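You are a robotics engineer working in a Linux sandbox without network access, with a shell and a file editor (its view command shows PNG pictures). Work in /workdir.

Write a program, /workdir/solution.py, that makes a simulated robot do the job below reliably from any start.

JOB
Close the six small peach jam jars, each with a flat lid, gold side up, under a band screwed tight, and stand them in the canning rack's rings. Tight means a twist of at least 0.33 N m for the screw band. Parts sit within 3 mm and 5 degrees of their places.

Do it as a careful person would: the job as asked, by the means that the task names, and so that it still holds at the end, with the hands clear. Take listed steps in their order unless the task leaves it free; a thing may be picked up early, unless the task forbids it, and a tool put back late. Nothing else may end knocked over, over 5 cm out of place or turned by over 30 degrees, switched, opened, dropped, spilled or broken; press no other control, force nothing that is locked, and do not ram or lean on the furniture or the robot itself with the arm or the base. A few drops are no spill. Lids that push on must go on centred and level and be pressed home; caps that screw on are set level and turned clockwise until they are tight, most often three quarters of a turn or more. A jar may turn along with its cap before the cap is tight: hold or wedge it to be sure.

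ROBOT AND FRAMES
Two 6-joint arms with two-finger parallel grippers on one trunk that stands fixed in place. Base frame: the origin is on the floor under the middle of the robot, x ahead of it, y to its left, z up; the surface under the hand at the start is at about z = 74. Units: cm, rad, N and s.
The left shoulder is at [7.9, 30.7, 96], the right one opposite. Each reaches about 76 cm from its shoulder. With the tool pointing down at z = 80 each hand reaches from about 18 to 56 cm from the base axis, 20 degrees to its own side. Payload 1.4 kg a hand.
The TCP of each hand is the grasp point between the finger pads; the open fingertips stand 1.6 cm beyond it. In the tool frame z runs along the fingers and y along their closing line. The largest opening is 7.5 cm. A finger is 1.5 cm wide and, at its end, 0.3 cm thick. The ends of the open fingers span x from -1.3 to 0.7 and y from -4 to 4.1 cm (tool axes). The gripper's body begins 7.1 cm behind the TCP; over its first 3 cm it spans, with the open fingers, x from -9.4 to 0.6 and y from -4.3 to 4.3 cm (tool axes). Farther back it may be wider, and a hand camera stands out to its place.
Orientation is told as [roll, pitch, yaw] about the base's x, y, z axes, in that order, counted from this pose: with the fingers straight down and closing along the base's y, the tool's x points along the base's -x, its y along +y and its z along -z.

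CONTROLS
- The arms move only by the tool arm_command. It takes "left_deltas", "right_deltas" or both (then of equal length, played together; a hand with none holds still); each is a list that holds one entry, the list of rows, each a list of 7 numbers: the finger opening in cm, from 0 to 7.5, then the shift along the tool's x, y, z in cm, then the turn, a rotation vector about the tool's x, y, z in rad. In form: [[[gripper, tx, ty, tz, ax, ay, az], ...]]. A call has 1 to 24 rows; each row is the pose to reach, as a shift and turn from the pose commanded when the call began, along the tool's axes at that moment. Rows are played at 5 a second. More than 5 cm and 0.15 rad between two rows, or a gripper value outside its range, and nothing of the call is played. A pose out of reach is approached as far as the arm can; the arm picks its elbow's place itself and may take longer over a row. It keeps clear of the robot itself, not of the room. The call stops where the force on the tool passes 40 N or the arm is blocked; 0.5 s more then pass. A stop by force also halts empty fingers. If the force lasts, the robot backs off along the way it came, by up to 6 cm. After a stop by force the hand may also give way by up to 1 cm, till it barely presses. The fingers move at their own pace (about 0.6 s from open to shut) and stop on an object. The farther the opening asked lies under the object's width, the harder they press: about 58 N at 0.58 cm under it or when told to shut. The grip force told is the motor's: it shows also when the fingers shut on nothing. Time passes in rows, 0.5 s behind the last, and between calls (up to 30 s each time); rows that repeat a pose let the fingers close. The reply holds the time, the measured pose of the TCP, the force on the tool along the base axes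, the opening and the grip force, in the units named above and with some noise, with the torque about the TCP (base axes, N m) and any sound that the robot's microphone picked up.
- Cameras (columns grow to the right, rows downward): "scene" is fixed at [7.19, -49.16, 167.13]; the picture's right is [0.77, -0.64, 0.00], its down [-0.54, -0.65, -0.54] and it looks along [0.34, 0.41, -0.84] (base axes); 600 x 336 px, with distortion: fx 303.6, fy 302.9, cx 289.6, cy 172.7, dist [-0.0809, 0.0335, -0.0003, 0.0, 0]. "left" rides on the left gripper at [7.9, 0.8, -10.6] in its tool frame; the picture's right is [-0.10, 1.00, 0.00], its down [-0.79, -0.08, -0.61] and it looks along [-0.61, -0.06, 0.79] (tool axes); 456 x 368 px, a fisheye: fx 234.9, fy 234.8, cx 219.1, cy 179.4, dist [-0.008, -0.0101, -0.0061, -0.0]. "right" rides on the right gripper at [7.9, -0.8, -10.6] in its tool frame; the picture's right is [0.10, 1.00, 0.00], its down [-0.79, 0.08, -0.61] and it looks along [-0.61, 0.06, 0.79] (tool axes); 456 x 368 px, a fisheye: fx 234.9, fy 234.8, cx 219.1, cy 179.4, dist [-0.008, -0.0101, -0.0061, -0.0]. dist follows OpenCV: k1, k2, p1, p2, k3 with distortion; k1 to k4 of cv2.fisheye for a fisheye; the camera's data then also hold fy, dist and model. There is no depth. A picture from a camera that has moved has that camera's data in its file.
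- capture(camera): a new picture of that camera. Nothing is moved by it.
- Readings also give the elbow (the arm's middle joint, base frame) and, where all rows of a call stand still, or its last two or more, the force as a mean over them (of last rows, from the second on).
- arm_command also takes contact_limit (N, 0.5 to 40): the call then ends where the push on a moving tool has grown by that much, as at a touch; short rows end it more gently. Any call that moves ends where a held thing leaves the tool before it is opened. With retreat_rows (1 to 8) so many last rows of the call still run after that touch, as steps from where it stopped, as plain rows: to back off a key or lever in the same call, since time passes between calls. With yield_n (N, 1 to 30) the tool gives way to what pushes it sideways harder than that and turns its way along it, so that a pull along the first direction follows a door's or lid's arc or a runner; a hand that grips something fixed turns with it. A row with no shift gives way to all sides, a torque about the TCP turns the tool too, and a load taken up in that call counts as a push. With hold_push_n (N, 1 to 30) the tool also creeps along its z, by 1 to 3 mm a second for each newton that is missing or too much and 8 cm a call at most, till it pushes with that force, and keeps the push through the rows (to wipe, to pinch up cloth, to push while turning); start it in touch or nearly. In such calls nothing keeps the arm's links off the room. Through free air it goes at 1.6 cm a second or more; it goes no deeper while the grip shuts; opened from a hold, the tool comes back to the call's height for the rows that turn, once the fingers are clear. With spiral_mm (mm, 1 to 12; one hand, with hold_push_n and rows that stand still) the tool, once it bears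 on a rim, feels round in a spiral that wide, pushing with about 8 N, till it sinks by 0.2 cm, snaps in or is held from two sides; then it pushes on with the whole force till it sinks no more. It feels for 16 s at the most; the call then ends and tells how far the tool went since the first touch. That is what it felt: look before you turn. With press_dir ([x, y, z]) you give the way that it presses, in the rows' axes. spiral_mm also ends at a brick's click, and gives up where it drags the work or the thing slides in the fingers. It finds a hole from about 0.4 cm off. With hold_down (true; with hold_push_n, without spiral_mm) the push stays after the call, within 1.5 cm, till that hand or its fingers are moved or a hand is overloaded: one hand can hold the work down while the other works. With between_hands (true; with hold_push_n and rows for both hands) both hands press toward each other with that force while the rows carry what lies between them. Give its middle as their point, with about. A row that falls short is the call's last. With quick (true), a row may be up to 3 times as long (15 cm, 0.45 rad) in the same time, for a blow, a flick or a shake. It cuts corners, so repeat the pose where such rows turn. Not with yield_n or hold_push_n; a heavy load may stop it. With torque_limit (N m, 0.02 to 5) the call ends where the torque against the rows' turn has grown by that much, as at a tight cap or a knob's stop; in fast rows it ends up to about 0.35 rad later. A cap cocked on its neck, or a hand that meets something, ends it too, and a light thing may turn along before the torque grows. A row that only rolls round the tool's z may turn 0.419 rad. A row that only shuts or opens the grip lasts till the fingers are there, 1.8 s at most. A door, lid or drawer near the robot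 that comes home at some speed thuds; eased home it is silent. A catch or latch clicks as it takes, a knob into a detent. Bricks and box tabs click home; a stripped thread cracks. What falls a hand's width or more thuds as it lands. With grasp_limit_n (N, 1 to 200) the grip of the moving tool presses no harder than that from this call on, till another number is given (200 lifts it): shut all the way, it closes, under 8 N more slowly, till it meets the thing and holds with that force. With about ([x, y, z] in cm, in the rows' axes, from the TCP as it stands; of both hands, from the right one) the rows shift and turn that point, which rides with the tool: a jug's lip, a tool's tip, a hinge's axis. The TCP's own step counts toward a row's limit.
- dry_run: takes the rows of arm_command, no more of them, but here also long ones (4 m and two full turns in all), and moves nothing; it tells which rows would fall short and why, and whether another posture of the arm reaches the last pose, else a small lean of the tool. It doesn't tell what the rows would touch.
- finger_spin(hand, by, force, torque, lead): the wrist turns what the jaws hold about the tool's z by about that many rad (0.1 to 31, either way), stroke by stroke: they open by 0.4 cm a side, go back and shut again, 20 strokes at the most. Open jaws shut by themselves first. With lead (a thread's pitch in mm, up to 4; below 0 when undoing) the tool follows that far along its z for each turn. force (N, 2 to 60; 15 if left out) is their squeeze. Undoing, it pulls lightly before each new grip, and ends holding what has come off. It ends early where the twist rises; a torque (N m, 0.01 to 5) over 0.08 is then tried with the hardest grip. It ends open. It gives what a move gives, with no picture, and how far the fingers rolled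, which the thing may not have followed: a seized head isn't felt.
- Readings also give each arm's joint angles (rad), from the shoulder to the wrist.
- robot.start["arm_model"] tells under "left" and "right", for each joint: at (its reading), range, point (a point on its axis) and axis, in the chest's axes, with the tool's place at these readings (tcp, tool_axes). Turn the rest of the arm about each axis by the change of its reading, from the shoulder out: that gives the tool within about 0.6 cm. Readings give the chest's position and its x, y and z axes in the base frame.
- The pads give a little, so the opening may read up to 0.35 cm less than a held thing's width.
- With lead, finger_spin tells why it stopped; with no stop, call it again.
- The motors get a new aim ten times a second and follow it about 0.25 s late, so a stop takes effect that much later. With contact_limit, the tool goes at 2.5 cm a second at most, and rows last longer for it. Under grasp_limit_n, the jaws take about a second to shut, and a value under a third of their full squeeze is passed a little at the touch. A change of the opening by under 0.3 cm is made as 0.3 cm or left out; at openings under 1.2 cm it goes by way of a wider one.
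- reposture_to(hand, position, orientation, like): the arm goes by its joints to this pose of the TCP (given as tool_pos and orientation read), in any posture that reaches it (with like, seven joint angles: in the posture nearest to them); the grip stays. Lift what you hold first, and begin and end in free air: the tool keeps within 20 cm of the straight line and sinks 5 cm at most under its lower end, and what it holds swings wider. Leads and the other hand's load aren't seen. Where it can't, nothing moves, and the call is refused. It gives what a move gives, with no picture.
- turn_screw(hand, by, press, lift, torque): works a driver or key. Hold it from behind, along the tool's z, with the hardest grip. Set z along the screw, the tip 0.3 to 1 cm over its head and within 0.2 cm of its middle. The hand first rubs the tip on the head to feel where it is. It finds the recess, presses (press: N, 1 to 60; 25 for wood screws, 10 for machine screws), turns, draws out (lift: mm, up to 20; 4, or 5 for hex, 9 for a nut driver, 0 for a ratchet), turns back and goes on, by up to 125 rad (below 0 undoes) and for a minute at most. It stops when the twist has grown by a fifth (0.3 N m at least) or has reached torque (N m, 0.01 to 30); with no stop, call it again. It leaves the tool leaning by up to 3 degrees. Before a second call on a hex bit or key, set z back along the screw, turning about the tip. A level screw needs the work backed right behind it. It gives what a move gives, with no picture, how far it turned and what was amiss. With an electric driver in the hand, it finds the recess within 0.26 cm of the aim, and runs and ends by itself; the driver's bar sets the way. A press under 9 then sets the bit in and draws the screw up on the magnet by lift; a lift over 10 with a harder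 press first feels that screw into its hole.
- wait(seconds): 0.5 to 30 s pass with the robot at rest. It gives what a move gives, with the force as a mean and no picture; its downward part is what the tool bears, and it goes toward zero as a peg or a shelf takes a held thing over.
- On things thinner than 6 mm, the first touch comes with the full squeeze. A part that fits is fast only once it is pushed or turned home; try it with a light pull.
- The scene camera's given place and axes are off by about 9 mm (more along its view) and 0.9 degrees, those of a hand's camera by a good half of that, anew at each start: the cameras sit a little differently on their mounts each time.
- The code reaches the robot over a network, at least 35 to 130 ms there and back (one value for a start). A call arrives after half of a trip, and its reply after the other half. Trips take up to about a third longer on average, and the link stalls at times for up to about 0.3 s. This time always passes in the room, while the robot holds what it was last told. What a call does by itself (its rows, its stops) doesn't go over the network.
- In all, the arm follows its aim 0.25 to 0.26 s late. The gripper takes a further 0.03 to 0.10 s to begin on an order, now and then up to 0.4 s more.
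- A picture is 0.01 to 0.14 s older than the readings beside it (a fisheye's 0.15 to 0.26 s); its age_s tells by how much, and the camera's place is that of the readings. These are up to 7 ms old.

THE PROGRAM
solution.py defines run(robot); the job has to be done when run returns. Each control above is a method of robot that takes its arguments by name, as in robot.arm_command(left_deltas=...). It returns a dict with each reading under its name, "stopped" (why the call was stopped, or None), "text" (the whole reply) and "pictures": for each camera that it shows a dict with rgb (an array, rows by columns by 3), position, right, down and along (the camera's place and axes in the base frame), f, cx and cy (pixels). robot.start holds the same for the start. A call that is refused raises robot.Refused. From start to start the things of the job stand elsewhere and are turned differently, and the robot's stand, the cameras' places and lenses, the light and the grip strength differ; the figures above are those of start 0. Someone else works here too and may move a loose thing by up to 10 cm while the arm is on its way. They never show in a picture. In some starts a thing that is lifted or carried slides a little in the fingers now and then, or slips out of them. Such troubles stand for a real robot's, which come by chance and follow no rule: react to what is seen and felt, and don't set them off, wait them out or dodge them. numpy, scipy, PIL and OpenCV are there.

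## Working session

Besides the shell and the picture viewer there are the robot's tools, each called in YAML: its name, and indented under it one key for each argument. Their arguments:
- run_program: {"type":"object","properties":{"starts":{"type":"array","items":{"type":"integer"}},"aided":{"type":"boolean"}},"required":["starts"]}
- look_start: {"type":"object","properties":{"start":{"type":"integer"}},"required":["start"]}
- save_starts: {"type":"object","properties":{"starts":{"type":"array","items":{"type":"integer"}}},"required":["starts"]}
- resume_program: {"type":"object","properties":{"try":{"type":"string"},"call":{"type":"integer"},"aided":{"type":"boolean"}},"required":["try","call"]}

Start 0 reads:
time: 0.0
left_tool_pos: [29.57, 40.88, 95.28]
left_orientation: [0.016, 0.002, 0.002]
left_contact_force: [-0.4, 0.6, -0.3]
left_wrist_torque: [0.02, 0.03, -0.02]
left_finger_gap: 7.5
left_gripper_force: 0.1
left_joint angles: [-0.363, 0.108, 0.0, 1.82, 1.21, 1.587, -0.361]
left_elbow: [10.5, 31.71, 122.2]
right_tool_pos: [30.45, -25.06, 95.4]
right_orientation: [0.005, 0.002, -0.002]
right_contact_force: [0.2, 0.2, -0.7]
right_wrist_torque: [0.0, 0.0, -0.01]
right_finger_gap: 7.5
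right_gripper_force: 0.0
right_joint angles: [0.168, 0.086, 0.0, 1.841, 1.216, 1.566, 0.168]
right_elbow: [10.21, -29.29, 122.3]
chest position: [0.01, -0.01, 96.0]
chest axes: [[1.0, -0.0004, 0.0], [0.0004, 1.0, 0.0], [0.0, 0.0, 1.0]]
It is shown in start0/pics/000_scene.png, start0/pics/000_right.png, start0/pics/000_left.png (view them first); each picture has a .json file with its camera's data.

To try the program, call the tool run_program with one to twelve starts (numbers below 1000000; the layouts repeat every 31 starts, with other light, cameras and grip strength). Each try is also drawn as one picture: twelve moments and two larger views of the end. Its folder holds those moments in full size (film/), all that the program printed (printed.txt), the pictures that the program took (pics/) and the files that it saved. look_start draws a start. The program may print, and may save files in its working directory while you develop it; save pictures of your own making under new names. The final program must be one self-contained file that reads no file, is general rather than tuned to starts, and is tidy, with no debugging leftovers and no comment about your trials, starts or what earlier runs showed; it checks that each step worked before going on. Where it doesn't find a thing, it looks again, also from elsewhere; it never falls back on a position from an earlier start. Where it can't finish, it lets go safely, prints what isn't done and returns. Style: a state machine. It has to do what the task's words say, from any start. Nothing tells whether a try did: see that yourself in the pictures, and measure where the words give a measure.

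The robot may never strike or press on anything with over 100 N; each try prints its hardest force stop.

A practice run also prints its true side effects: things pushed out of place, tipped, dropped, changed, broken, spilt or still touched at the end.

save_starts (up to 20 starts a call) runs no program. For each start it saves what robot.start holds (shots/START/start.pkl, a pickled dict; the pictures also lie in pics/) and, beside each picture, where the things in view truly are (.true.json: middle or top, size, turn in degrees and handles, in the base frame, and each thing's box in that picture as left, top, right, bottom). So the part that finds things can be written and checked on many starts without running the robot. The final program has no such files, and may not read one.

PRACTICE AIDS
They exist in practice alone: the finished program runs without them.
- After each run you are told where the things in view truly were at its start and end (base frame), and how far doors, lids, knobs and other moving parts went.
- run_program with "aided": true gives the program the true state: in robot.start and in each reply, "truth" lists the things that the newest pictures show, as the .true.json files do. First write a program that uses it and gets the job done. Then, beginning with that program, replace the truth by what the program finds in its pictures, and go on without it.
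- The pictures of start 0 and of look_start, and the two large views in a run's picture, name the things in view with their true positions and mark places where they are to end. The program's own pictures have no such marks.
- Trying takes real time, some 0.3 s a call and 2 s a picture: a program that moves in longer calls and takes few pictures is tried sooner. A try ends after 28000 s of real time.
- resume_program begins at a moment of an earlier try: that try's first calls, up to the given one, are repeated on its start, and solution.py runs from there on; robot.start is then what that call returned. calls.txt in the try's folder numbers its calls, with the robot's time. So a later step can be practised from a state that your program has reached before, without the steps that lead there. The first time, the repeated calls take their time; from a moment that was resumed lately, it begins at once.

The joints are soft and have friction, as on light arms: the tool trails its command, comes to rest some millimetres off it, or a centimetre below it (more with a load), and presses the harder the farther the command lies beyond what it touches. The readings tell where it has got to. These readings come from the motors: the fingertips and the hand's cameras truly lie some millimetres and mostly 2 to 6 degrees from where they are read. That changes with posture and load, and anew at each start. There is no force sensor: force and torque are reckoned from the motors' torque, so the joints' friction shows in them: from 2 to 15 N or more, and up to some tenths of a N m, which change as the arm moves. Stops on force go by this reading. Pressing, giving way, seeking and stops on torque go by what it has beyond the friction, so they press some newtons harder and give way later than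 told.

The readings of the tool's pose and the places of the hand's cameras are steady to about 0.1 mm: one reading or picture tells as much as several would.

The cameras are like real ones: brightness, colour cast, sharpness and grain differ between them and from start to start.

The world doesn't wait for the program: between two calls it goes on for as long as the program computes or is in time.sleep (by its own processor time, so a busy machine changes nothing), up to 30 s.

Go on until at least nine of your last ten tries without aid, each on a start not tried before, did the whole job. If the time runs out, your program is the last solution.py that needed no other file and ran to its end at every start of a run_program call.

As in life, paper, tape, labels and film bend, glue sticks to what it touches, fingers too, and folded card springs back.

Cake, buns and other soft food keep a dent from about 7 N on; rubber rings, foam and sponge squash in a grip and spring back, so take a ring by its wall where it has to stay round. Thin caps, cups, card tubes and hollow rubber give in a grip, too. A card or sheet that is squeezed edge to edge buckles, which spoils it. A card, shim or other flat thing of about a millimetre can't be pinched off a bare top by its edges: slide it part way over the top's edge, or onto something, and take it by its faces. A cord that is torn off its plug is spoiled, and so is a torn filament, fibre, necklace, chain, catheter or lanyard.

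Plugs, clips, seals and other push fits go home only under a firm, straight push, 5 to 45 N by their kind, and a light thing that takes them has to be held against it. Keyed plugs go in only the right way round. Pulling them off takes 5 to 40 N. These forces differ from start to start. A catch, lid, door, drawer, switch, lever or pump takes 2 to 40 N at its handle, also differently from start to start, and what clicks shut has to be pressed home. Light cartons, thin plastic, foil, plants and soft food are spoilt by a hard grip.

```bash
cd /workdir; ls -laR . | head -50; cat start0/pics/*.json; nproc; free -g; python3 -c "import cv2, numpy, scipy; print(cv2.__version__, numpy.__version__, scipy.__version__)"; python3 --version
```

```text
.:
total 16
drwxr-xr-x  4 agent agent 4096 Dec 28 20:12 .
drwxr-xr-x 22 root  root  4096 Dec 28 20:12 ..
drwxr-xr-x  2 agent agent 4096 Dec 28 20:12 pics
drwxr-xr-x  3 agent agent 4096 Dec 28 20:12 start0

./pics:
total 8
drwxr-xr-x 2 agent agent 4096 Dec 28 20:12 .
drwxr-xr-x 4 agent agent 4096 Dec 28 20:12 ..

./start0:
total 12
drwxr-xr-x 3 agent agent 4096 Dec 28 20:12 .
drwxr-xr-x 4 agent agent 4096 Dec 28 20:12 ..
drwxr-xr-x 2 agent agent 4096 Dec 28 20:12 pics

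./start0/pics:
total 876
drwxr-xr-x 2 agent agent   4096 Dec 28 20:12 .
drwxr-xr-x 3 agent agent   4096 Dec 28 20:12 ..
-rw-r--r-- 1 agent agent    269 Jan  1  1970 000_left.json
-rw-r--r-- 1 agent agent 267074 Jan  1  1970 000_left.png
-rw-r--r-- 1 agent agent    270 Jan  1  1970 000_right.json
-rw-r--r-- 1 agent agent 285643 Jan  1  1970 000_right.png
-rw-r--r-- 1 agent agent    271 Jan  1  1970 000_scene.json
-rw-r--r-- 1 agent agent 317773 Jan  1  1970 000_scene.png
{"position": [21.6, 41.51, 105.95], "right": [0.0968, 0.9951, 0.0169], "down": [0.7894, -0.087, 0.6078], "along": [0.6062, -0.0454, -0.794], "f": 234.9, "cx": 219.1, "cy": 179.4, "fy": 234.8, "dist": [-0.008, -0.0101, -0.0061, -0.0], "model": "fisheye", "age_s": 0.207}{"position": [22.55, -25.9, 106.05], "right": [-0.0961, 0.9953, 0.0073], "down": [0.789, 0.0717, 0.6102], "along": [0.6069, 0.0644, -0.7922], "f": 234.9, "cx": 219.1, "cy": 179.4, "fy": 234.8, "dist": [-0.008, -0.0101, -0.0061, -0.0], "model": "fisheye", "age_s": 0.237}{"position": [7.19, -49.16, 167.13], "right": [0.7705, -0.6374, 0.0], "down": [-0.538, -0.6504, -0.5362], "along": [0.3418, 0.4132, -0.8441], "f": 303.6, "cx": 289.6, "cy": 172.7, "fy": 302.9, "dist": [-0.0809, 0.0335, -0.0003, 0.0, 0], "model": "radial", "age_s": 0.024}2
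               total        used        free      shared  buff/cache   available
Mem:               3           0           3           0           0           3
Swap:              0           0           0
4.12.0 2.3.5 1.16.1
Python 3.13.15
```

View /workdir/start0/pics/000_scene.png

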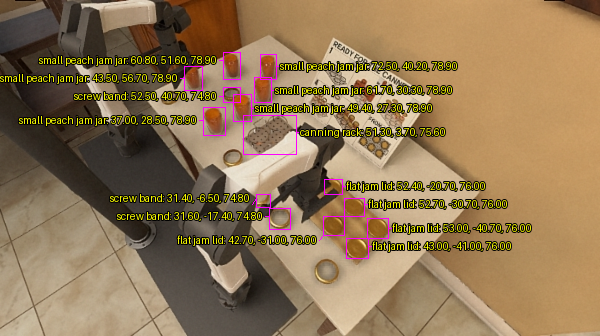

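View /workdir/start0/pics/000_right.png

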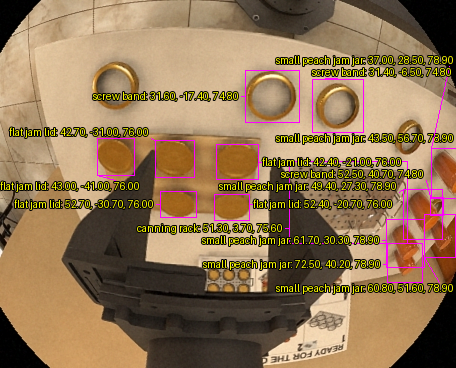

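View /workdir/start0/pics/000_left.png

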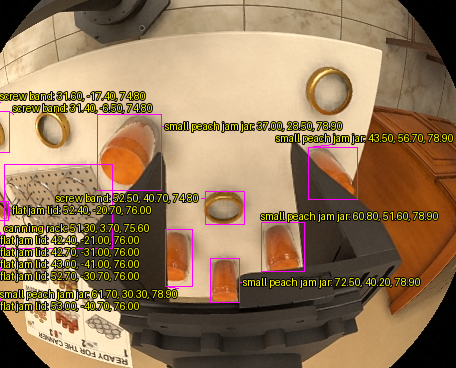

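save_starts:
  starts: [0,1,2,3,4,5,6,7,8,9,10,11,12,13,14,15,16,17,18,19]

```text
shots/0: start.pkl, pics/000_scene.true.json, pics/000_right.true.json, pics/000_left.true.json
shots/1: start.pkl, pics/000_scene.true.json, pics/000_right.true.json, pics/000_left.true.json
shots/2: start.pkl, pics/000_scene.true.json, pics/000_right.true.json, pics/000_left.true.json
shots/3: start.pkl, pics/000_scene.true.json, pics/000_right.true.json, pics/000_left.true.json
shots/4: start.pkl, pics/000_scene.true.json, pics/000_right.true.json, pics/000_left.true.json
shots/5: start.pkl, pics/000_scene.true.json, pics/000_right.true.json, pics/000_left.true.json
shots/6: start.pkl, pics/000_scene.true.json, pics/000_right.true.json, pics/000_left.true.json
shots/7: start.pkl, pics/000_scene.true.json, pics/000_right.true.json, pics/000_left.true.json
shots/8: start.pkl, pics/000_scene.true.json, pics/000_right.true.json, pics/000_left.true.json
shots/9: start.pkl, pics/000_scene.true.json, pics/000_right.true.json, pics/000_left.true.json
shots/10: start.pkl, pics/000_scene.true.json, pics/000_right.true.json, pics/000_left.true.json
shots/11: start.pkl, pics/000_scene.true.json, pics/000_right.true.json, pics/000_left.true.json
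shots/12: start.pkl, pics/000_scene.true.json, pics/000_right.true.json, pics/000_left.true.json
shots/13: start.pkl, pics/000_scene.true.json, pics/000_right.true.json, pics/000_left.true.json
shots/14: start.pkl, pics/000_scene.true.json, pics/000_right.true.json, pics/000_left.true.json
shots/15: start.pkl, pics/000_scene.true.json, pics/000_right.true.json, pics/000_left.true.json
shots/16: start.pkl, pics/000_scene.true.json, pics/000_right.true.json, pics/000_left.true.json
shots/17: start.pkl, pics/000_scene.true.json, pics/000_right.true.json, pics/000_left.true.json
shots/18: start.pkl, pics/000_scene.true.json, pics/000_right.true.json, pics/000_left.true.json
shots/19: start.pkl, pics/000_scene.true.json, pics/000_right.true.json, pics/000_left.true.json
```

look_start:
  start: 1

```text
time: 0.0
left_tool_pos: [31.47, 53.74, 95.4]
left_orientation: [0.014, -0.002, 0.002]
left_contact_force: [0.4, 1.0, -0.1]
left_wrist_torque: [-0.05, 0.02, -0.02]
left_finger_gap: 7.49
left_gripper_force: 0.1
left_joint angles: [-0.667, 0.417, 0.0, 1.421, 1.293, 1.581, -0.665]
left_elbow: [16.01, 37.91, 120.1]
right_tool_pos: [30.89, -12.47, 95.36]
right_orientation: [0.005, 0.002, 0.001]
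right_contact_force: [-0.8, -0.3, -0.3]
right_wrist_torque: [0.03, -0.02, 0.04]
right_finger_gap: 7.49
right_gripper_force: 0.1
right_joint angles: [0.538, 0.267, 0.0, 1.627, 1.246, 1.566, 0.534]
right_elbow: [13.7, -25.41, 121.5]
chest position: [0.01, 0.01, 95.99]
chest axes: [[1.0, -0.0004, 0.0], [0.0004, 1.0, 0.0], [0.0, 0.0, 1.0]]
pictures: runs/002_start1/pics/000_scene.png, runs/002_start1/pics/000_right.png, runs/002_start1/pics/000_left.png
```

```bash
cd /workdir; ls -R shots/0 runs | head -40; for c in scene right left; do python3 -m json.tool --compact shots/0/pics/000_$c.true.json; done; python3 -c "
import pickle
d=pickle.load(open('shots/0/start.pkl','rb'))
for k,v in d.items():
    if k=='pictures':
        for c,p in v.items(): print(c,{a:(b if a!='rgb' else b.shape) for a,b in p.items()})
    else: print(k,repr(v))
"
```

```text
runs:
002_start1

runs/002_start1:
pics

runs/002_start1/pics:
000_left.json
000_left.png
000_right.json
000_right.png
000_scene.json
000_scene.png

shots/0:
pics
start.pkl

shots/0/pics:
000_left.json
000_left.png
000_left.true.json
000_right.json
000_right.png
000_right.true.json
000_scene.json
000_scene.png
000_scene.true.json
{"time_s":0.0,"things":[{"name":"canning rack","centre":[51.3,3.7,75.6],"size":[31.8,18.4,3.2],"yaw":-88.0,"tilt":0,"foot_top_z":[74.0,77.2],"box":[243,115,296,154]},{"name":"small peach jam jar","centre":[43.5,56.7,78.9],"size":[6.7,6.7,9.8],"yaw":111.0,"tilt":0,"foot_top_z":[74.0,83.8],"box":[184,66,202,90]},{"name":"flat jam lid","centre":[42.4,-21.0,76.0],"size":[6.7,6.7,0.4],"yaw":-178.0,"tilt":0,"foot_top_z":[75.8,76.2]},{"name":"small peach jam jar","centre":[72.5,40.2,78.9],"size":[6.7,6.7,9.8],"yaw":-143.0,"tilt":0,"foot_top_z":[74.0,83.8],"box":[260,54,276,79]},{"name":"flat jam lid","centre":[42.7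,-31.0,76.0],"size":[6.7,6.7,0.4],"yaw":-178.0,"tilt":0,"foot_top_z":[75.8,76.2],"box":[323,216,344,235]},{"name":"small peach jam jar","centre":[37.0,28.5,78.9],"size":[6.7,6.7,9.8],"yaw":84.0,"tilt":0,"foot_top_z":[74.0,83.8],"box":[203,107,225,135]},{"name":"flat jam lid","centre":[43.0,-41.0,76.0],"size":[6.7,6.7,0.4],"yaw":-178.0,"tilt":0,"foot_top_z":[75.8,76.2],"box":[346,238,368,258]},{"name":"small peach jam jar","centre":[60.8,51.6,78.9],"size":[6.7,6.7,9.8],"yaw":48.0,"tilt":0,"foot_top_z":[74.0,83.8],"box":[223,52,240,79]},{"name":"flat jam lid","centre":[52.4,-20.7,76.0],"size":[6.7,6.7,0.4],"yaw":-178.0,"tilt":0,"foot_top_z":[75.8,76.2],"box":[324,179,342,194]},{"name":"small peach jam jar","centre":[49.4,27.3,78.9],"size":[6.7,6.7,9.8],"yaw":119.0,"tilt":0,"foot_top_z":[74.0,83.8],"box":[233,94,251,121]},{"name":"flat jam lid","centre":[52.7,-30.7,76.0],"size":[6.7,6.7,0.4],"yaw":-178.0,"tilt":0,"foot_top_z":[75.8,76.2],"box":[344,198,364,216]},{"name":"small peach jam jar","centre":[61.7,30.3,78.9],"size":[6.7,6.7,9.8],"yaw":-105.0,"tilt":0,"foot_top_z":[74.0,83.8],"box":[254,77,271,102]},{"name":"flat jam lid","centre":[53.0,-40.7,76.0],"size":[6.7,6.7,0.4],"yaw":-178.0,"tilt":0,"foot_top_z":[75.8,76.2],"box":[367,218,388,238]},{"name":"screw band","centre":[31.4,-6.5,74.8],"size":[7.3,7.2,1.6],"yaw":176.0,"tilt":0,"foot_top_z":[74.0,75.5],"box":[256,194,270,207]},{"name":"screw band","centre":[52.5,40.7,74.8],"size":[7.3,7.2,1.6],"yaw":164.0,"tilt":0,"foot_top_z":[74.0,75.5],"box":[223,87,240,102]},{"name":"screw band","centre":[31.6,-17.4,74.8],"size":[7.3,7.2,1.6],"yaw":177.0,"tilt":0,"foot_top_z":[74.0,75.5],"box":[269,208,290,229]}]}
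{"time_s":0.0,"things":[{"name":"canning rack","centre":[51.3,3.7,75.6],"size":[31.8,18.4,3.2],"yaw":-88.0,"tilt":0,"foot_top_z":[74.0,77.2],"box":[289,161,407,243]},{"name":"small peach jam jar","centre":[43.5,56.7,78.9],"size":[6.7,6.7,9.8],"yaw":111.0,"tilt":0,"foot_top_z":[74.0,83.8],"box":[458,179,475,218]},{"name":"flat jam lid","centre":[42.4,-21.0,76.0],"size":[6.7,6.7,0.4],"yaw":-178.0,"tilt":0,"foot_top_z":[75.8,76.2],"box":[216,144,258,179]},{"name":"small peach jam jar","centre":[72.5,40.2,78.9],"size":[6.7,6.7,9.8],"yaw":-143.0,"tilt":0,"foot_top_z":[74.0,83.8],"box":[387,243,422,282]},{"name":"flat jam lid","centre":[42.7,-31.0,76.0],"size":[6.7,6.7,0.4],"yaw":-178.0,"tilt":0,"foot_top_z":[75.8,76.2],"box":[155,140,194,177]},{"name":"small peach jam jar","centre":[37.0,28.5,78.9],"size":[6.7,6.7,9.8],"yaw":84.0,"tilt":0,"foot_top_z":[74.0,83.8],"box":[431,148,468,198]},{"name":"flat jam lid","centre":[43.0,-41.0,76.0],"size":[6.7,6.7,0.4],"yaw":-178.0,"tilt":0,"foot_top_z":[75.8,76.2],"box":[97,138,134,175]},{"name":"small peach jam jar","centre":[60.8,51.6,78.9],"size":[6.7,6.7,9.8],"yaw":48.0,"tilt":0,"foot_top_z":[74.0,83.8],"box":[424,214,455,257]},{"name":"flat jam lid","centre":[52.4,-20.7,76.0],"size":[6.7,6.7,0.4],"yaw":-178.0,"tilt":0,"foot_top_z":[75.8,76.2],"box":[214,194,249,220]},{"name":"small peach jam jar","centre":[49.4,27.3,78.9],"size":[6.7,6.7,9.8],"yaw":119.0,"tilt":0,"foot_top_z":[74.0,83.8],"box":[403,189,442,239]},{"name":"flat jam lid","centre":[52.7,-30.7,76.0],"size":[6.7,6.7,0.4],"yaw":-178.0,"tilt":0,"foot_top_z":[75.8,76.2],"box":[160,191,196,217]},{"name":"small peach jam jar","centre":[61.7,30.3,78.9],"size":[6.7,6.7,9.8],"yaw":-105.0,"tilt":0,"foot_top_z":[74.0,83.8],"box":[386,219,424,267]},{"name":"flat jam lid","centre":[53.0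,-40.7,76.0],"size":[6.7,6.7,0.4],"yaw":-178.0,"tilt":0,"foot_top_z":[75.8,76.2]},{"name":"screw band","centre":[31.4,-6.5,74.8],"size":[7.3,7.2,1.6],"yaw":176.0,"tilt":0,"foot_top_z":[74.0,75.5],"box":[312,79,363,132]},{"name":"screw band","centre":[52.5,40.7,74.8],"size":[7.3,7.2,1.6],"yaw":164.0,"tilt":0,"foot_top_z":[74.0,75.5],"box":[430,197,443,215]},{"name":"screw band","centre":[31.6,-17.4,74.8],"size":[7.3,7.2,1.6],"yaw":177.0,"tilt":0,"foot_top_z":[74.0,75.5],"box":[245,70,299,122]}]}
{"time_s":0.0,"things":[{"name":"canning rack","centre":[51.3,3.7,75.6],"size":[31.8,18.4,3.2],"yaw":-88.0,"tilt":0,"foot_top_z":[74.0,77.2],"box":[4,164,112,248]},{"name":"small peach jam jar","centre":[43.5,56.7,78.9],"size":[6.7,6.7,9.8],"yaw":111.0,"tilt":0,"foot_top_z":[74.0,83.8],"box":[308,147,357,199]},{"name":"flat jam lid","centre":[42.4,-21.0,76.0],"size":[6.7,6.7,0.4],"yaw":-178.0,"tilt":0,"foot_top_z":[75.8,76.2],"box":[-24,170,-10,192]},{"name":"small peach jam jar","centre":[72.5,40.2,78.9],"size":[6.7,6.7,9.8],"yaw":-143.0,"tilt":0,"foot_top_z":[74.0,83.8],"box":[210,258,239,302]},{"name":"flat jam lid","centre":[42.7,-31.0,76.0],"size":[6.7,6.7,0.4],"yaw":-178.0,"tilt":0,"foot_top_z":[75.8,76.2],"box":[-35,173,-23,193]},{"name":"small peach jam jar","centre":[37.0,28.5,78.9],"size":[6.7,6.7,9.8],"yaw":84.0,"tilt":0,"foot_top_z":[74.0,83.8],"box":[97,114,161,190]},{"name":"flat jam lid","centre":[43.0,-41.0,76.0],"size":[6.7,6.7,0.4],"yaw":-178.0,"tilt":0,"foot_top_z":[75.8,76.2],"box":[-37,183,-33,194]},{"name":"small peach jam jar","centre":[60.8,51.6,78.9],"size":[6.7,6.7,9.8],"yaw":48.0,"tilt":0,"foot_top_z":[74.0,83.8],"box":[261,222,304,271]},{"name":"flat jam lid","centre":[52.4,-20.7,76.0],"size":[6.7,6.7,0.4],"yaw":-178.0,"tilt":0,"foot_top_z":[75.8,76.2],"box":[-8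,201,8,220]},{"name":"small peach jam jar","centre":[49.4,27.3,78.9],"size":[6.7,6.7,9.8],"yaw":119.0,"tilt":0,"foot_top_z":[74.0,83.8]},{"name":"flat jam lid","centre":[52.7,-30.7,76.0],"size":[6.7,6.7,0.4],"yaw":-178.0,"tilt":0,"foot_top_z":[75.8,76.2],"box":[-21,201,-7,218]},{"name":"small peach jam jar","centre":[61.7,30.3,78.9],"size":[6.7,6.7,9.8],"yaw":-105.0,"tilt":0,"foot_top_z":[74.0,83.8],"box":[165,229,192,286]},{"name":"flat jam lid","centre":[53.0,-40.7,76.0],"size":[6.7,6.7,0.4],"yaw":-178.0,"tilt":0,"foot_top_z":[75.8,76.2],"box":[-31,201,-19,217]},{"name":"screw band","centre":[31.4,-6.5,74.8],"size":[7.3,7.2,1.6],"yaw":176.0,"tilt":0,"foot_top_z":[74.0,75.5],"box":[-20,111,9,152]},{"name":"screw band","centre":[52.5,40.7,74.8],"size":[7.3,7.2,1.6],"yaw":164.0,"tilt":0,"foot_top_z":[74.0,75.5],"box":[205,191,244,224]},{"name":"screw band","centre":[31.6,-17.4,74.8],"size":[7.3,7.2,1.6],"yaw":177.0,"tilt":0,"foot_top_z":[74.0,75.5],"box":[-35,121,-13,158]}]}
stopped None
text 'time: 0.0\nleft_tool_pos: [29.57, 40.88, 95.28]\nleft_orientation: [0.016, 0.002, 0.002]\nleft_contact_force: [-0.4, 0.6, -0.3]\nleft_wrist_torque: [0.02, 0.03, -0.02]\nleft_finger_gap: 7.5\nleft_gripper_force: 0.1\nleft_joint angles: [-0.363, 0.108, 0.0, 1.82, 1.21, 1.587, -0.361]\nleft_elbow: [10.5, 31.71, 122.2]\nright_tool_pos: [30.45, -25.06, 95.4]\nright_orientation: [0.005, 0.002, -0.002]\nright_contact_force: [0.2, 0.2, -0.7]\nright_wrist_torque: [0.0, 0.0, -0.01]\nright_finger_gap: 7.5\nright_gripper_force: 0.0\nright_joint angles: [0.168, 0.086, 0.0, 1.841, 1.216, 1.566, 0.168]\nright_elbow: [10.21, -29.29, 122.3]\nchest position: [0.01, -0.01, 96.0]\nchest axes: [[1.0, -0.0004, 0.0], [0.0004, 1.0, 0.0], [0.0, 0.0, 1.0]]'
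time 0.0
left_tool_pos [29.57, 40.88, 95.28]
left_orientation [0.016, 0.002, 0.002]
left_contact_force [-0.4, 0.6, -0.3]
left_wrist_torque [0.02, 0.03, -0.02]
left_finger_gap 7.5
left_gripper_force 0.1
left_joint angles [-0.363, 0.108, 0.0, 1.82, 1.21, 1.587, -0.361]
left_elbow [10.5, 31.71, 122.2]
right_tool_pos [30.45, -25.06, 95.4]
right_orientation [0.005, 0.002, -0.002]
right_contact_force [0.2, 0.2, -0.7]
right_wrist_torque [0.0, 0.0, -0.01]
right_finger_gap 7.5
right_gripper_force 0.0
right_joint angles [0.168, 0.086, 0.0, 1.841, 1.216, 1.566, 0.168]
right_elbow [10.21, -29.29, 122.3]
chest position [0.01, -0.01, 96.0]
chest axes [[1.0, -0.0004, 0.0], [0.0004, 1.0, 0.0], [0.0, 0.0, 1.0]]
scene {'position': array([  7.19, -49.16, 167.13]), 'right': array([ 0.7705, -0.6374,  0.    ]), 'down': array([-0.538 , -0.6504, -0.5362]), 'along': array([ 0.3418,  0.4132, -0.8441]), 'f': 303.6, 'cx': 289.6, 'cy': 172.7, 'fy': 302.9, 'dist': array([-0.0809,  0.0335, -0.0003,  0.    ,  0.    ]), 'model': 'radial', 'age_s': 0.024, 'rgb': (336, 600, 3)}
right {'position': array([ 22.55, -25.9 , 106.05]), 'right': array([-0.0961,  0.9953,  0.0073]), 'down': array([0.789 , 0.0717, 0.6102]), 'along': array([ 0.6069,  0.0644, -0.7922]), 'f': 234.9, 'cx': 219.1, 'cy': 179.4, 'fy': 234.8, 'dist': array([-0.008 , -0.0101, -0.0061, -0.    ]), 'model': 'fisheye', 'age_s': 0.237, 'rgb': (368, 456, 3)}
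left {'position': array([ 21.6 ,  41.51, 105.95]), 'right': array([0.0968, 0.9951, 0.0169]), 'down': array([ 0.7894, -0.087 ,  0.6078]), 'along': array([ 0.6062, -0.0454, -0.794 ]), 'f': 234.9, 'cx': 219.1, 'cy': 179.4, 'fy': 234.8, 'dist': array([-0.008 , -0.0101, -0.0061, -0.    ]), 'model': 'fisheye', 'age_s': 0.207, 'rgb': (368, 456, 3)}
arm_model {'left': {'at': [-0.36373, 0.10804, 0.0, 1.82055, 1.20951, 1.58581, -0.36198], 'range': [[-2.58309, 3.01942], [-1.53589, 2.05949], [0.0, 0.0], [0.03491, 3.05433], [-1.53589, 1.53589], [0.03491, 3.10669], [-2.05949, 2.05949]], 'point': [[6.0, 30.0, -4.09], [7.87, 30.71, 0.0], [7.87, 30.71, 0.0], [10.53, 31.72, 26.25], [33.94, 40.63, 23.29], [37.66, 42.05, 15.9], [33.96, 40.7, 12.36]], 'axis': [[0.0, 0.0, -1.0], [-0.3557, 0.9346, 0.0], [0.0, 0.0, 0.0], [-0.3557, 0.9346, 0.0], [-0.3557, 0.9346, 0.0], [0.9346, 0.3557, 0.0036], [0.0019, -0.0153, 0.9999]], 'slides': [False, False, False, False, False, False, False], 'tcp': [29.53, 40.89, -0.73], 'tool_axes': [[-1.0, -0.0017, 0.0019], [-0.0016, 0.9999, 0.0153], [-0.0019, 0.0153, -0.9999]]}, 'right': {'at': [0.16755, 0.085, 0.0, 1.84062, 1.21649, 1.56573, 0.16808], 'range': [[-2.58309, 3.01942], [-1.53589, 2.05949], [0.0, 0.0], [0.03491, 3.05433], [-1.53589, 1.53589], [0.03491, 3.10669], [-2.05949, 2.05949]], 'point': [[6.0, -30.0, -4.09], [7.97, -29.66, 0.0], [7.97, -29.66, 0.0], [10.18, -29.29, 26.3], [34.89, -25.11, 23.42], [38.78, -24.46, 16.02], [34.88, -25.1, 12.49]], 'axis': [[0.0, 0.0, 1.0], [-0.1668, 0.986, 0.0], [0.0, 0.0, 0.0], [-0.1668, 0.986, 0.0], [-0.1668, 0.986, 0.0], [-0.986, -0.1668, 0.0005], [-0.0013, 0.0049, -1.0]], 'slides': [False, False, False, False, False, False, False], 'tcp': [30.46, -25.03, -0.6], 'tool_axes': [[-1.0, 0.0005, 0.0013], [0.0005, 1.0, 0.0049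], [-0.0013, 0.0049, -1.0]]}}
```

View /workdir/runs/002_start1/pics/000_scene.png

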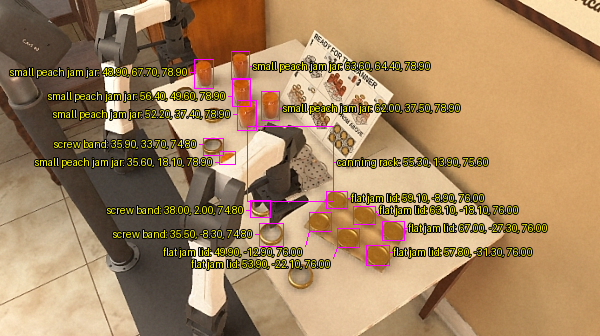

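```bash
cd /workdir; mkdir -p tmp; cat > tmp/up.py <<'E'
import sys,cv2
def up(p,o,s=3,crop=None):
    im=cv2.imread(p)
    if crop: im=im[crop[1]:crop[3],crop[0]:crop[2]]
    cv2.imwrite(o,cv2.resize(im,None,fx=s,fy=s,interpolation=cv2.INTER_CUBIC))
if __name__=='__main__':
    a=sys.argv
    up(a[1],a[2],float(a[3]) if len(a)>3 else 3,[int(x) for x in a[4:8]] if len(a)>4 else None)
E
python3 tmp/up.py shots/0/pics/000_scene.png tmp/a.png 4 130 0 500 336
python3 tmp/up.py shots/0/pics/000_right.png tmp/b.png 3
python3 tmp/up.py shots/0/pics/000_left.png tmp/c.png 3
python3 - <<'E'
import json,pickle
for s in range(20):
    d=pickle.load(open(f'shots/{s}/start.pkl','rb'))
    th={}
    for c in ['scene','left','right']:
        for t in json.load(open(f'shots/{s}/pics/000_{c}.true.json'))['things']:
            th[(t['name'],tuple(t['centre']))]=t
    print('start',s,d['left_tool_pos'],d['right_tool_pos'],d['pictures']['scene']['position'], d['chest position'])
    for n in sorted(set(k[0] for k in th)):
        L=[t for k,t in th.items() if k[0]==n]
        print('   ',n,L[0]['size'],[(t['centre'][0],t['centre'][1]) for t in L],L[0]['yaw'],L[0]['foot_top_z'], set(t['tilt'] for t in L))
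E
```

```text
start 0 [29.57, 40.88, 95.28] [30.45, -25.06, 95.4] [  7.19 -49.16 167.13] [0.01, -0.01, 96.0]
    canning rack [31.8, 18.4, 3.2] [(51.3, 3.7)] -88.0 [74.0, 77.2] {0}
    flat jam lid [6.7, 6.7, 0.4] [(42.4, -21.0), (42.7, -31.0), (43.0, -41.0), (52.4, -20.7), (52.7, -30.7), (53.0, -40.7)] -178.0 [75.8, 76.2] {0}
    screw band [7.3, 7.2, 1.6] [(31.4, -6.5), (52.5, 40.7), (31.6, -17.4)] 176.0 [74.0, 75.5] {0}
    small peach jam jar [6.7, 6.7, 9.8] [(43.5, 56.7), (72.5, 40.2), (37.0, 28.5), (60.8, 51.6), (49.4, 27.3), (61.7, 30.3)] 111.0 [74.0, 83.8] {0}
start 1 [31.47, 53.74, 95.4] [30.89, -12.47, 95.36] [  4.87 -66.15 187.03] [0.01, 0.01, 95.99]
    canning rack [31.8, 18.4, 3.2] [(55.3, 13.9)] -92.0 [74.0, 77.2] {0}
    flat jam lid [6.7, 6.7, 0.4] [(49.9, -12.9), (53.9, -22.1), (57.8, -31.3), (59.1, -8.9), (63.1, -18.1), (67.0, -27.3)] -157.0 [75.8, 76.2] {0}
    screw band [7.3, 7.2, 1.6] [(35.5, -8.3), (35.9, 33.7), (38.0, 2.0)] 175.0 [74.0, 75.5] {0}
    small peach jam jar [6.7, 6.7, 9.8] [(48.9, 67.7), (56.4, 49.6), (35.6, 18.1), (63.6, 64.4), (62.0, 37.5), (52.2, 37.4)] -177.0 [74.0, 83.8] {0}
start 2 [25.36, 47.72, 95.49] [30.12, -14.34, 100.62] [-33.52 -96.31 204.19] [-0.0, 0.02, 96.0]
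    canning rack [31.8, 18.4, 3.2] [(44.7, 15.6)] -7.0 [74.0, 77.2] {0}
    flat jam lid [6.7, 6.7, 0.4] [(48.5, -8.3), (46.9, -18.1), (45.3, -28.0), (58.4, -9.9), (56.8, -19.8), (55.1, -29.6)] 171.0 [75.8, 76.2] {0}
    screw band [7.3, 7.2, 1.6] [(33.2, -6.1), (30.2, 32.2), (31.2, -26.3)] -104.0 [74.0, 75.5] {0}
    small peach jam jar [6.7, 6.7, 9.8] [(62.7, 56.6), (42.8, 59.6), (41.0, 32.4), (48.9, 48.2), (61.7, 33.9), (52.4, 35.7)] -141.0 [74.0, 83.8] {0}
start 3 [34.42, 50.33, 95.39] [34.48, -19.46, 97.42] [-13.61 -58.04 195.08] [-0.0, -0.0, 96.01]
    canning rack [31.8, 18.4, 3.2] [(48.8, 8.7)] -90.0 [74.0, 77.2] {0}
    flat jam lid [6.7, 6.7, 0.4] [(50.9, -15.1), (49.4, -25.0), (48.0, -34.9), (60.8, -16.5), (59.3, -26.4), (57.9, -36.3)] 172.0 [75.8, 76.2] {0}
    screw band [7.3, 7.2, 1.6] [(31.5, 6.3), (33.2, 25.6), (31.7, -18.9)] 122.0 [74.0, 75.5] {0}
    small peach jam jar [6.7, 6.7, 9.8] [(52.1, 61.5), (52.2, 45.7), (52.0, 32.9), (71.7, 49.2), (63.1, 33.1), (63.6, 20.6)] -67.0 [74.0, 83.8] {0}
start 4 [32.44, 53.23, 95.41] [26.49, -45.66, 99.86] [-18.24 110.94 221.65] [-0.01, 0.0, 96.01]
    canning rack [31.8, 18.4, 3.2] [(52.5, 9.8)] -93.0 [74.0, 77.2] {0}
    flat jam lid [6.7, 6.7, 0.4] [(52.4, -13.7), (51.8, -23.7), (51.2, -33.7), (62.4, -14.3), (61.8, -24.3), (61.2, -34.3)] 177.0 [75.8, 76.2] {0}
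    screw band [7.3, 7.2, 1.6] [(31.2, -8.4), (31.2, 13.0), (38.0, -41.6)] -150.0 [74.0, 75.5] {0}
    small peach jam jar [6.7, 6.7, 9.8] [(45.2, 34.0), (45.4, 47.3), (30.8, 47.1), (61.4, 34.0), (72.3, 44.3), (29.2, 33.1)] 19.0 [74.0, 83.8] {0}
start 5 [32.93, 52.1, 95.42] [30.66, -13.04, 99.27] [-11.26 -54.03 200.49] [0.01, -0.01, 96.0]
    canning rack [31.8, 18.4, 3.2] [(48.6, 8.7)] -89.0 [74.0, 77.2] {0}
    flat jam lid [6.7, 6.7, 0.4] [(44.2, -16.8), (43.5, -26.8), (42.7, -36.8), (54.2, -17.6), (53.5, -27.5), (52.7, -37.5)] 176.0 [75.8, 76.2] {0}
    screw band [7.3, 7.2, 1.6] [(30.5, -8.2), (32.0, 28.4), (30.5, -22.0)] 151.0 [74.0, 75.5] {0}
    small peach jam jar [6.7, 6.7, 9.8] [(51.3, 44.0), (30.8, 16.5), (63.6, 18.4), (65.2, 59.5), (63.3, 33.3), (48.8, 30.9)] 32.0 [74.0, 83.8] {0}
start 6 [24.49, 48.23, 100.1] [30.65, -29.8, 100.14] [ -7.82 100.57 189.98] [0.01, 0.01, 96.01]
    canning rack [31.8, 18.4, 3.2] [(42.0, 14.8)] -86.0 [74.0, 77.2] {0}
    flat jam lid [6.7, 6.7, 0.4] [(42.5, -8.8), (42.7, -18.8), (42.8, -28.8), (52.5, -8.7), (52.7, -18.7), (52.8, -28.7)] -179.0 [75.8, 76.2] {0}
    screw band [7.3, 7.2, 1.6] [(23.7, 8.8), (52.5, 45.5), (28.4, -23.6)] 179.0 [74.0, 75.5] {0}
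    small peach jam jar [6.7, 6.7, 9.8] [(36.1, 66.4), (20.1, 24.1), (41.3, 42.2), (58.6, 59.1), (36.8, 53.1), (25.4, 37.6)] 125.0 [74.0, 83.8] {0}
start 7 [27.29, 45.13, 95.22] [35.49, -17.24, 95.3] [-38.29  89.32 230.85] [0.02, 0.01, 96.0]
    canning rack [31.8, 18.4, 3.2] [(38.5, 5.0)] -90.0 [74.0, 77.2] {0}
    flat jam lid [6.7, 6.7, 0.4] [(36.4, -16.2), (36.2, -26.1), (35.9, -36.1), (46.4, -16.4), (46.2, -26.4), (45.9, -36.4)] 179.0 [75.8, 76.2] {0}
    screw band [7.3, 7.2, 1.6] [(22.9, -4.9), (22.2, 32.6), (21.3, -30.8)] 13.0 [74.0, 75.5] {0}
    small peach jam jar [6.7, 6.7, 9.8] [(60.6, 34.2), (33.7, 40.1), (20.3, 19.1), (55.2, 48.9), (52.8, 19.1), (37.3, 29.5)] -25.0 [74.0, 83.8] {0}
start 8 [28.21, 43.61, 99.11] [32.99, -21.67, 99.86] [ -5.44  89.28 191.17] [0.01, 0.0, 96.0]
    canning rack [31.8, 18.4, 3.2] [(44.8, 2.9)] 179.0 [74.0, 77.2] {0}
    flat jam lid [6.7, 6.7, 0.4] [(49.8, -22.8), (53.5, -32.1), (57.2, -41.3), (59.1, -19.1), (62.8, -28.3), (66.5, -37.6)] -158.0 [75.8, 76.2] {0}
    screw band [7.3, 7.2, 1.6] [(39.1, -16.0), (36.2, 29.5), (38.6, -26.7)] -180.0 [74.0, 75.5] {0}
    small peach jam jar [6.7, 6.7, 9.8] [(50.6, 56.9), (51.6, 36.7), (66.0, 32.6), (72.4, 43.9), (47.8, 20.1), (62.5, 20.0)] -178.0 [74.0, 83.8] {0}
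start 9 [30.93, 12.74, 98.6] [30.77, -13.0, 95.43] [-18.18 -73.78 230.  ] [-0.0, 0.0, 95.99]
    canning rack [31.8, 18.4, 3.2] [(50.4, 9.1)] -91.0 [74.0, 77.2] {0}
    flat jam lid [6.7, 6.7, 0.4] [(47.3, -13.7), (47.0, -23.7), (46.6, -33.6), (57.3, -14.0), (56.9, -24.0), (56.6, -34.0)] 178.0 [75.8, 76.2] {0}
    screw band [7.3, 7.2, 1.6] [(28.0, -14.3), (33.3, 27.9), (33.0, 0.6)] -142.0 [74.0, 75.5] {0}
    small peach jam jar [6.7, 6.7, 9.8] [(46.2, 53.7), (43.6, 42.7), (48.2, 32.6), (70.9, 57.5), (57.1, 44.9), (33.3, 13.0)] 160.0 [74.0, 83.8] {0}
start 10 [28.23, 43.53, 95.21] [35.68, -16.9, 95.44] [ 16.95 -46.93 169.85] [0.01, 0.01, 96.0]
    canning rack [31.8, 18.4, 3.2] [(43.4, 9.0)] -1.0 [74.0, 77.2] {0}
    flat jam lid [6.7, 6.7, 0.4] [(44.4, -18.7), (42.1, -28.4), (39.9, -38.2), (54.1, -20.9), (51.9, -30.6), (49.7, -40.4)] 167.0 [75.8, 76.2] {0}
    screw band [7.3, 7.2, 1.6] [(27.4, -8.0), (33.3, 24.0), (48.2, -7.7)] 34.0 [74.0, 75.5] {0}
    small peach jam jar [6.7, 6.7, 9.8] [(46.5, 52.9), (42.9, 37.3), (46.3, 27.1), (65.9, 47.4), (52.5, 39.9), (62.9, 28.5)] -151.0 [74.0, 83.8] {0}
start 11 [27.73, 57.53, 95.43] [32.01, -8.53, 95.29] [ -6.92 -58.19 195.5 ] [0.02, 0.02, 96.0]
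    canning rack [31.8, 18.4, 3.2] [(43.4, 19.3)] -93.0 [74.0, 77.2] {0}
    flat jam lid [6.7, 6.7, 0.4] [(38.5, -2.5), (38.5, -12.5), (38.5, -22.5), (48.5, -2.5), (48.5, -12.5), (48.5, -22.5)] 180.0 [75.8, 76.2] {0}
    screw band [7.3, 7.2, 1.6] [(26.6, 12.2), (26.3, 25.0), (22.6, -6.9)] -165.0 [74.0, 75.5] {0}
    small peach jam jar [6.7, 6.7, 9.8] [(44.4, 63.8), (26.2, 38.3), (43.3, 43.4), (61.4, 63.2), (46.4, 52.8), (57.4, 44.4)] -135.0 [74.0, 83.8] {0}
start 12 [30.44, 39.28, 97.31] [29.6, -26.07, 99.92] [ -0.46 -67.24 204.11] [-0.01, 0.01, 95.99]
    canning rack [31.8, 18.4, 3.2] [(48.3, -0.9)] -89.0 [74.0, 77.2] {0}
    flat jam lid [6.7, 6.7, 0.4] [(48.8, -26.5), (50.4, -36.3), (52.0, -46.2), (58.7, -24.9), (60.3, -34.7), (61.9, -44.6)] -171.0 [75.8, 76.2] {0}
    screw band [7.3, 7.2, 1.6] [(29.9, -14.7), (29.7, 31.4), (34.6, -32.4)] 69.0 [74.0, 75.5] {0}
    small peach jam jar [6.7, 6.7, 9.8] [(66.5, 47.6), (28.1, 20.6), (63.5, 2.7), (54.6, 42.7), (41.9, 31.2), (42.0, 42.1)] -141.0 [74.0, 83.8] {0}
start 13 [24.74, 48.56, 99.11] [30.53, -29.74, 99.63] [-66.61 174.78 219.65] [0.0, -0.01, 96.01]
    canning rack [31.8, 18.4, 3.2] [(33.8, 11.2)] 178.0 [74.0, 77.2] {0}
    flat jam lid [6.7, 6.7, 0.4] [(33.5, -7.5), (33.5, -17.5), (33.5, -27.5), (43.5, -7.5), (43.5, -17.5), (43.5, -27.5)] 180.0 [75.8, 76.2] {0}
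    screw band [7.3, 7.2, 1.6] [(53.2, -16.6), (29.4, 38.0), (23.8, -17.8)] -12.0 [74.0, 75.5] {0}
    small peach jam jar [6.7, 6.7, 9.8] [(31.3, 55.8), (19.6, 27.1), (43.3, 46.8), (51.4, 61.3), (45.3, 30.8), (54.3, 42.0)] -106.0 [74.0, 83.8] {0}
start 14 [29.14, 56.35, 95.41] [26.68, -5.76, 95.35] [  9.39 -50.04 164.61] [0.0, 0.02, 96.03]
    canning rack [31.8, 18.4, 3.2] [(40.6, 19.8)] -89.0 [74.0, 77.2] {0}
    flat jam lid [6.7, 6.7, 0.4] [(32.8, -3.2), (31.9, -13.2), (31.1, -23.2), (42.8, -4.1), (41.9, -14.1), (41.0, -24.0)] 175.0 [75.8, 76.2] {0}
    screw band [7.3, 7.2, 1.6] [(19.5, -22.1), (23.2, 47.6), (59.2, -8.5)] -7.0 [74.0, 75.5] {0}
    small peach jam jar [6.7, 6.7, 9.8] [(33.9, 70.8), (39.4, 58.9), (33.2, 47.1), (49.6, 65.7), (63.0, 49.8), (49.3, 43.7)] 120.0 [74.0, 83.8] {0}
start 15 [23.56, 48.96, 99.01] [28.26, -43.34, 95.17] [  6.9  -51.85 163.95] [0.01, 0.02, 96.01]
    canning rack [31.8, 18.4, 3.2] [(49.8, 19.9)] -94.0 [74.0, 77.2] {0}
    flat jam lid [6.7, 6.7, 0.4] [(48.1, -5.6), (49.1, -15.5), (50.2, -25.5), (58.0, -4.5), (59.1, -14.5), (60.2, -24.4)] -174.0 [75.8, 76.2] {0}
    screw band [7.3, 7.2, 1.6] [(32.6, -0.3), (30.4, 29.8), (37.1, -13.4)] -48.0 [74.0, 75.5] {0}
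    small peach jam jar [6.7, 6.7, 9.8] [(57.7, 56.9), (66.1, 68.0), (31.0, 12.6), (59.6, 44.1), (46.7, 70.5), (39.0, 46.3)] -162.0 [74.0, 83.8] {0}
start 16 [28.58, 43.13, 95.18] [29.35, -15.93, 101.67] [ -31.32 -102.98  207.04] [0.0, 0.01, 96.0]
    canning rack [31.8, 18.4, 3.2] [(43.9, 4.8)] -90.0 [74.0, 77.2] {0}
    flat jam lid [6.7, 6.7, 0.4] [(43.4, -19.0), (44.5, -29.0), (45.5, -38.9), (53.4, -18.0), (54.4, -27.9), (55.5, -37.9)] -174.0 [75.8, 76.2] {0}
    screw band [7.3, 7.2, 1.6] [(29.9, -17.4), (27.6, -4.0), (29.5, -28.3)] -166.0 [74.0, 75.5] {0}
    small peach jam jar [6.7, 6.7, 9.8] [(47.7, 55.6), (63.6, 48.6), (41.7, 45.5), (62.3, 24.8), (53.4, 40.2), (45.9, 28.0)] 179.0 [74.0, 83.8] {0}
start 17 [30.24, 39.41, 95.06] [33.0, -28.18, 95.36] [  9.41  46.22 171.14] [0.0, 0.01, 96.01]
    canning rack [31.8, 18.4, 3.2] [(48.5, -0.9)] -89.0 [74.0, 77.2] {0}
    flat jam lid [6.7, 6.7, 0.4] [(50.6, -25.9), (50.6, -35.9), (50.5, -45.9), (60.6, -26.0), (60.6, -36.0), (60.5, -46.0)] 179.0 [75.8, 76.2] {0}
    screw band [7.3, 7.2, 1.6] [(32.1, -11.8), (32.9, 1.8), (38.8, -26.6)] 25.0 [74.0, 75.5] {0}
    small peach jam jar [6.7, 6.7, 9.8] [(50.4, 42.5), (39.0, 30.4), (64.6, 28.1), (67.4, 42.9), (52.2, 31.0), (53.3, 21.9)] 120.0 [74.0, 83.8] {0}
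start 18 [27.1, 44.85, 97.16] [35.18, -17.92, 95.33] [-35.9   74.52 126.  ] [0.01, -0.01, 96.0]
    canning rack [31.8, 18.4, 3.2] [(40.3, 13.6)] -90.0 [74.0, 77.2] {0}
    flat jam lid [6.7, 6.7, 0.4] [(33.1, -13.2), (34.6, -23.1), (36.2, -33.0), (43.0, -11.7), (44.5, -21.6), (46.1, -31.5)] -171.0 [75.8, 76.2] {0}
    screw band [7.3, 7.2, 1.6] [(20.1, 1.8), (21.1, 35.4), (23.2, -16.3)] -95.0 [74.0, 75.5] {0}
    small peach jam jar [6.7, 6.7, 9.8] [(31.9, 64.7), (22.2, 47.0), (33.7, 39.7), (49.7, 56.4), (62.3, 44.8), (48.3, 39.0)] 119.0 [74.0, 83.8] {0}
start 19 [29.71, 40.08, 95.23] [28.22, -27.53, 102.39] [  9.05 -69.85 204.04] [0.0, 0.01, 96.01]
    canning rack [31.8, 18.4, 3.2] [(44.1, -2.1)] 179.0 [74.0, 77.2] {0}
    flat jam lid [6.7, 6.7, 0.4] [(55.5, -25.9), (55.6, -35.9), (55.6, -45.9), (65.5, -25.9), (65.6, -35.9), (65.6, -45.9)] -180.0 [75.8, 76.2] {0}
    screw band [7.3, 7.2, 1.6] [(36.8, -19.4), (34.1, 16.5), (35.8, -38.5)] -7.0 [74.0, 75.5] {0}
    small peach jam jar [6.7, 6.7, 9.8] [(50.7, 34.9), (67.5, 27.9), (47.3, 14.2), (77.9, 36.0), (56.7, 46.8), (32.9, 29.5)] 179.0 [74.0, 83.8] {0}
```

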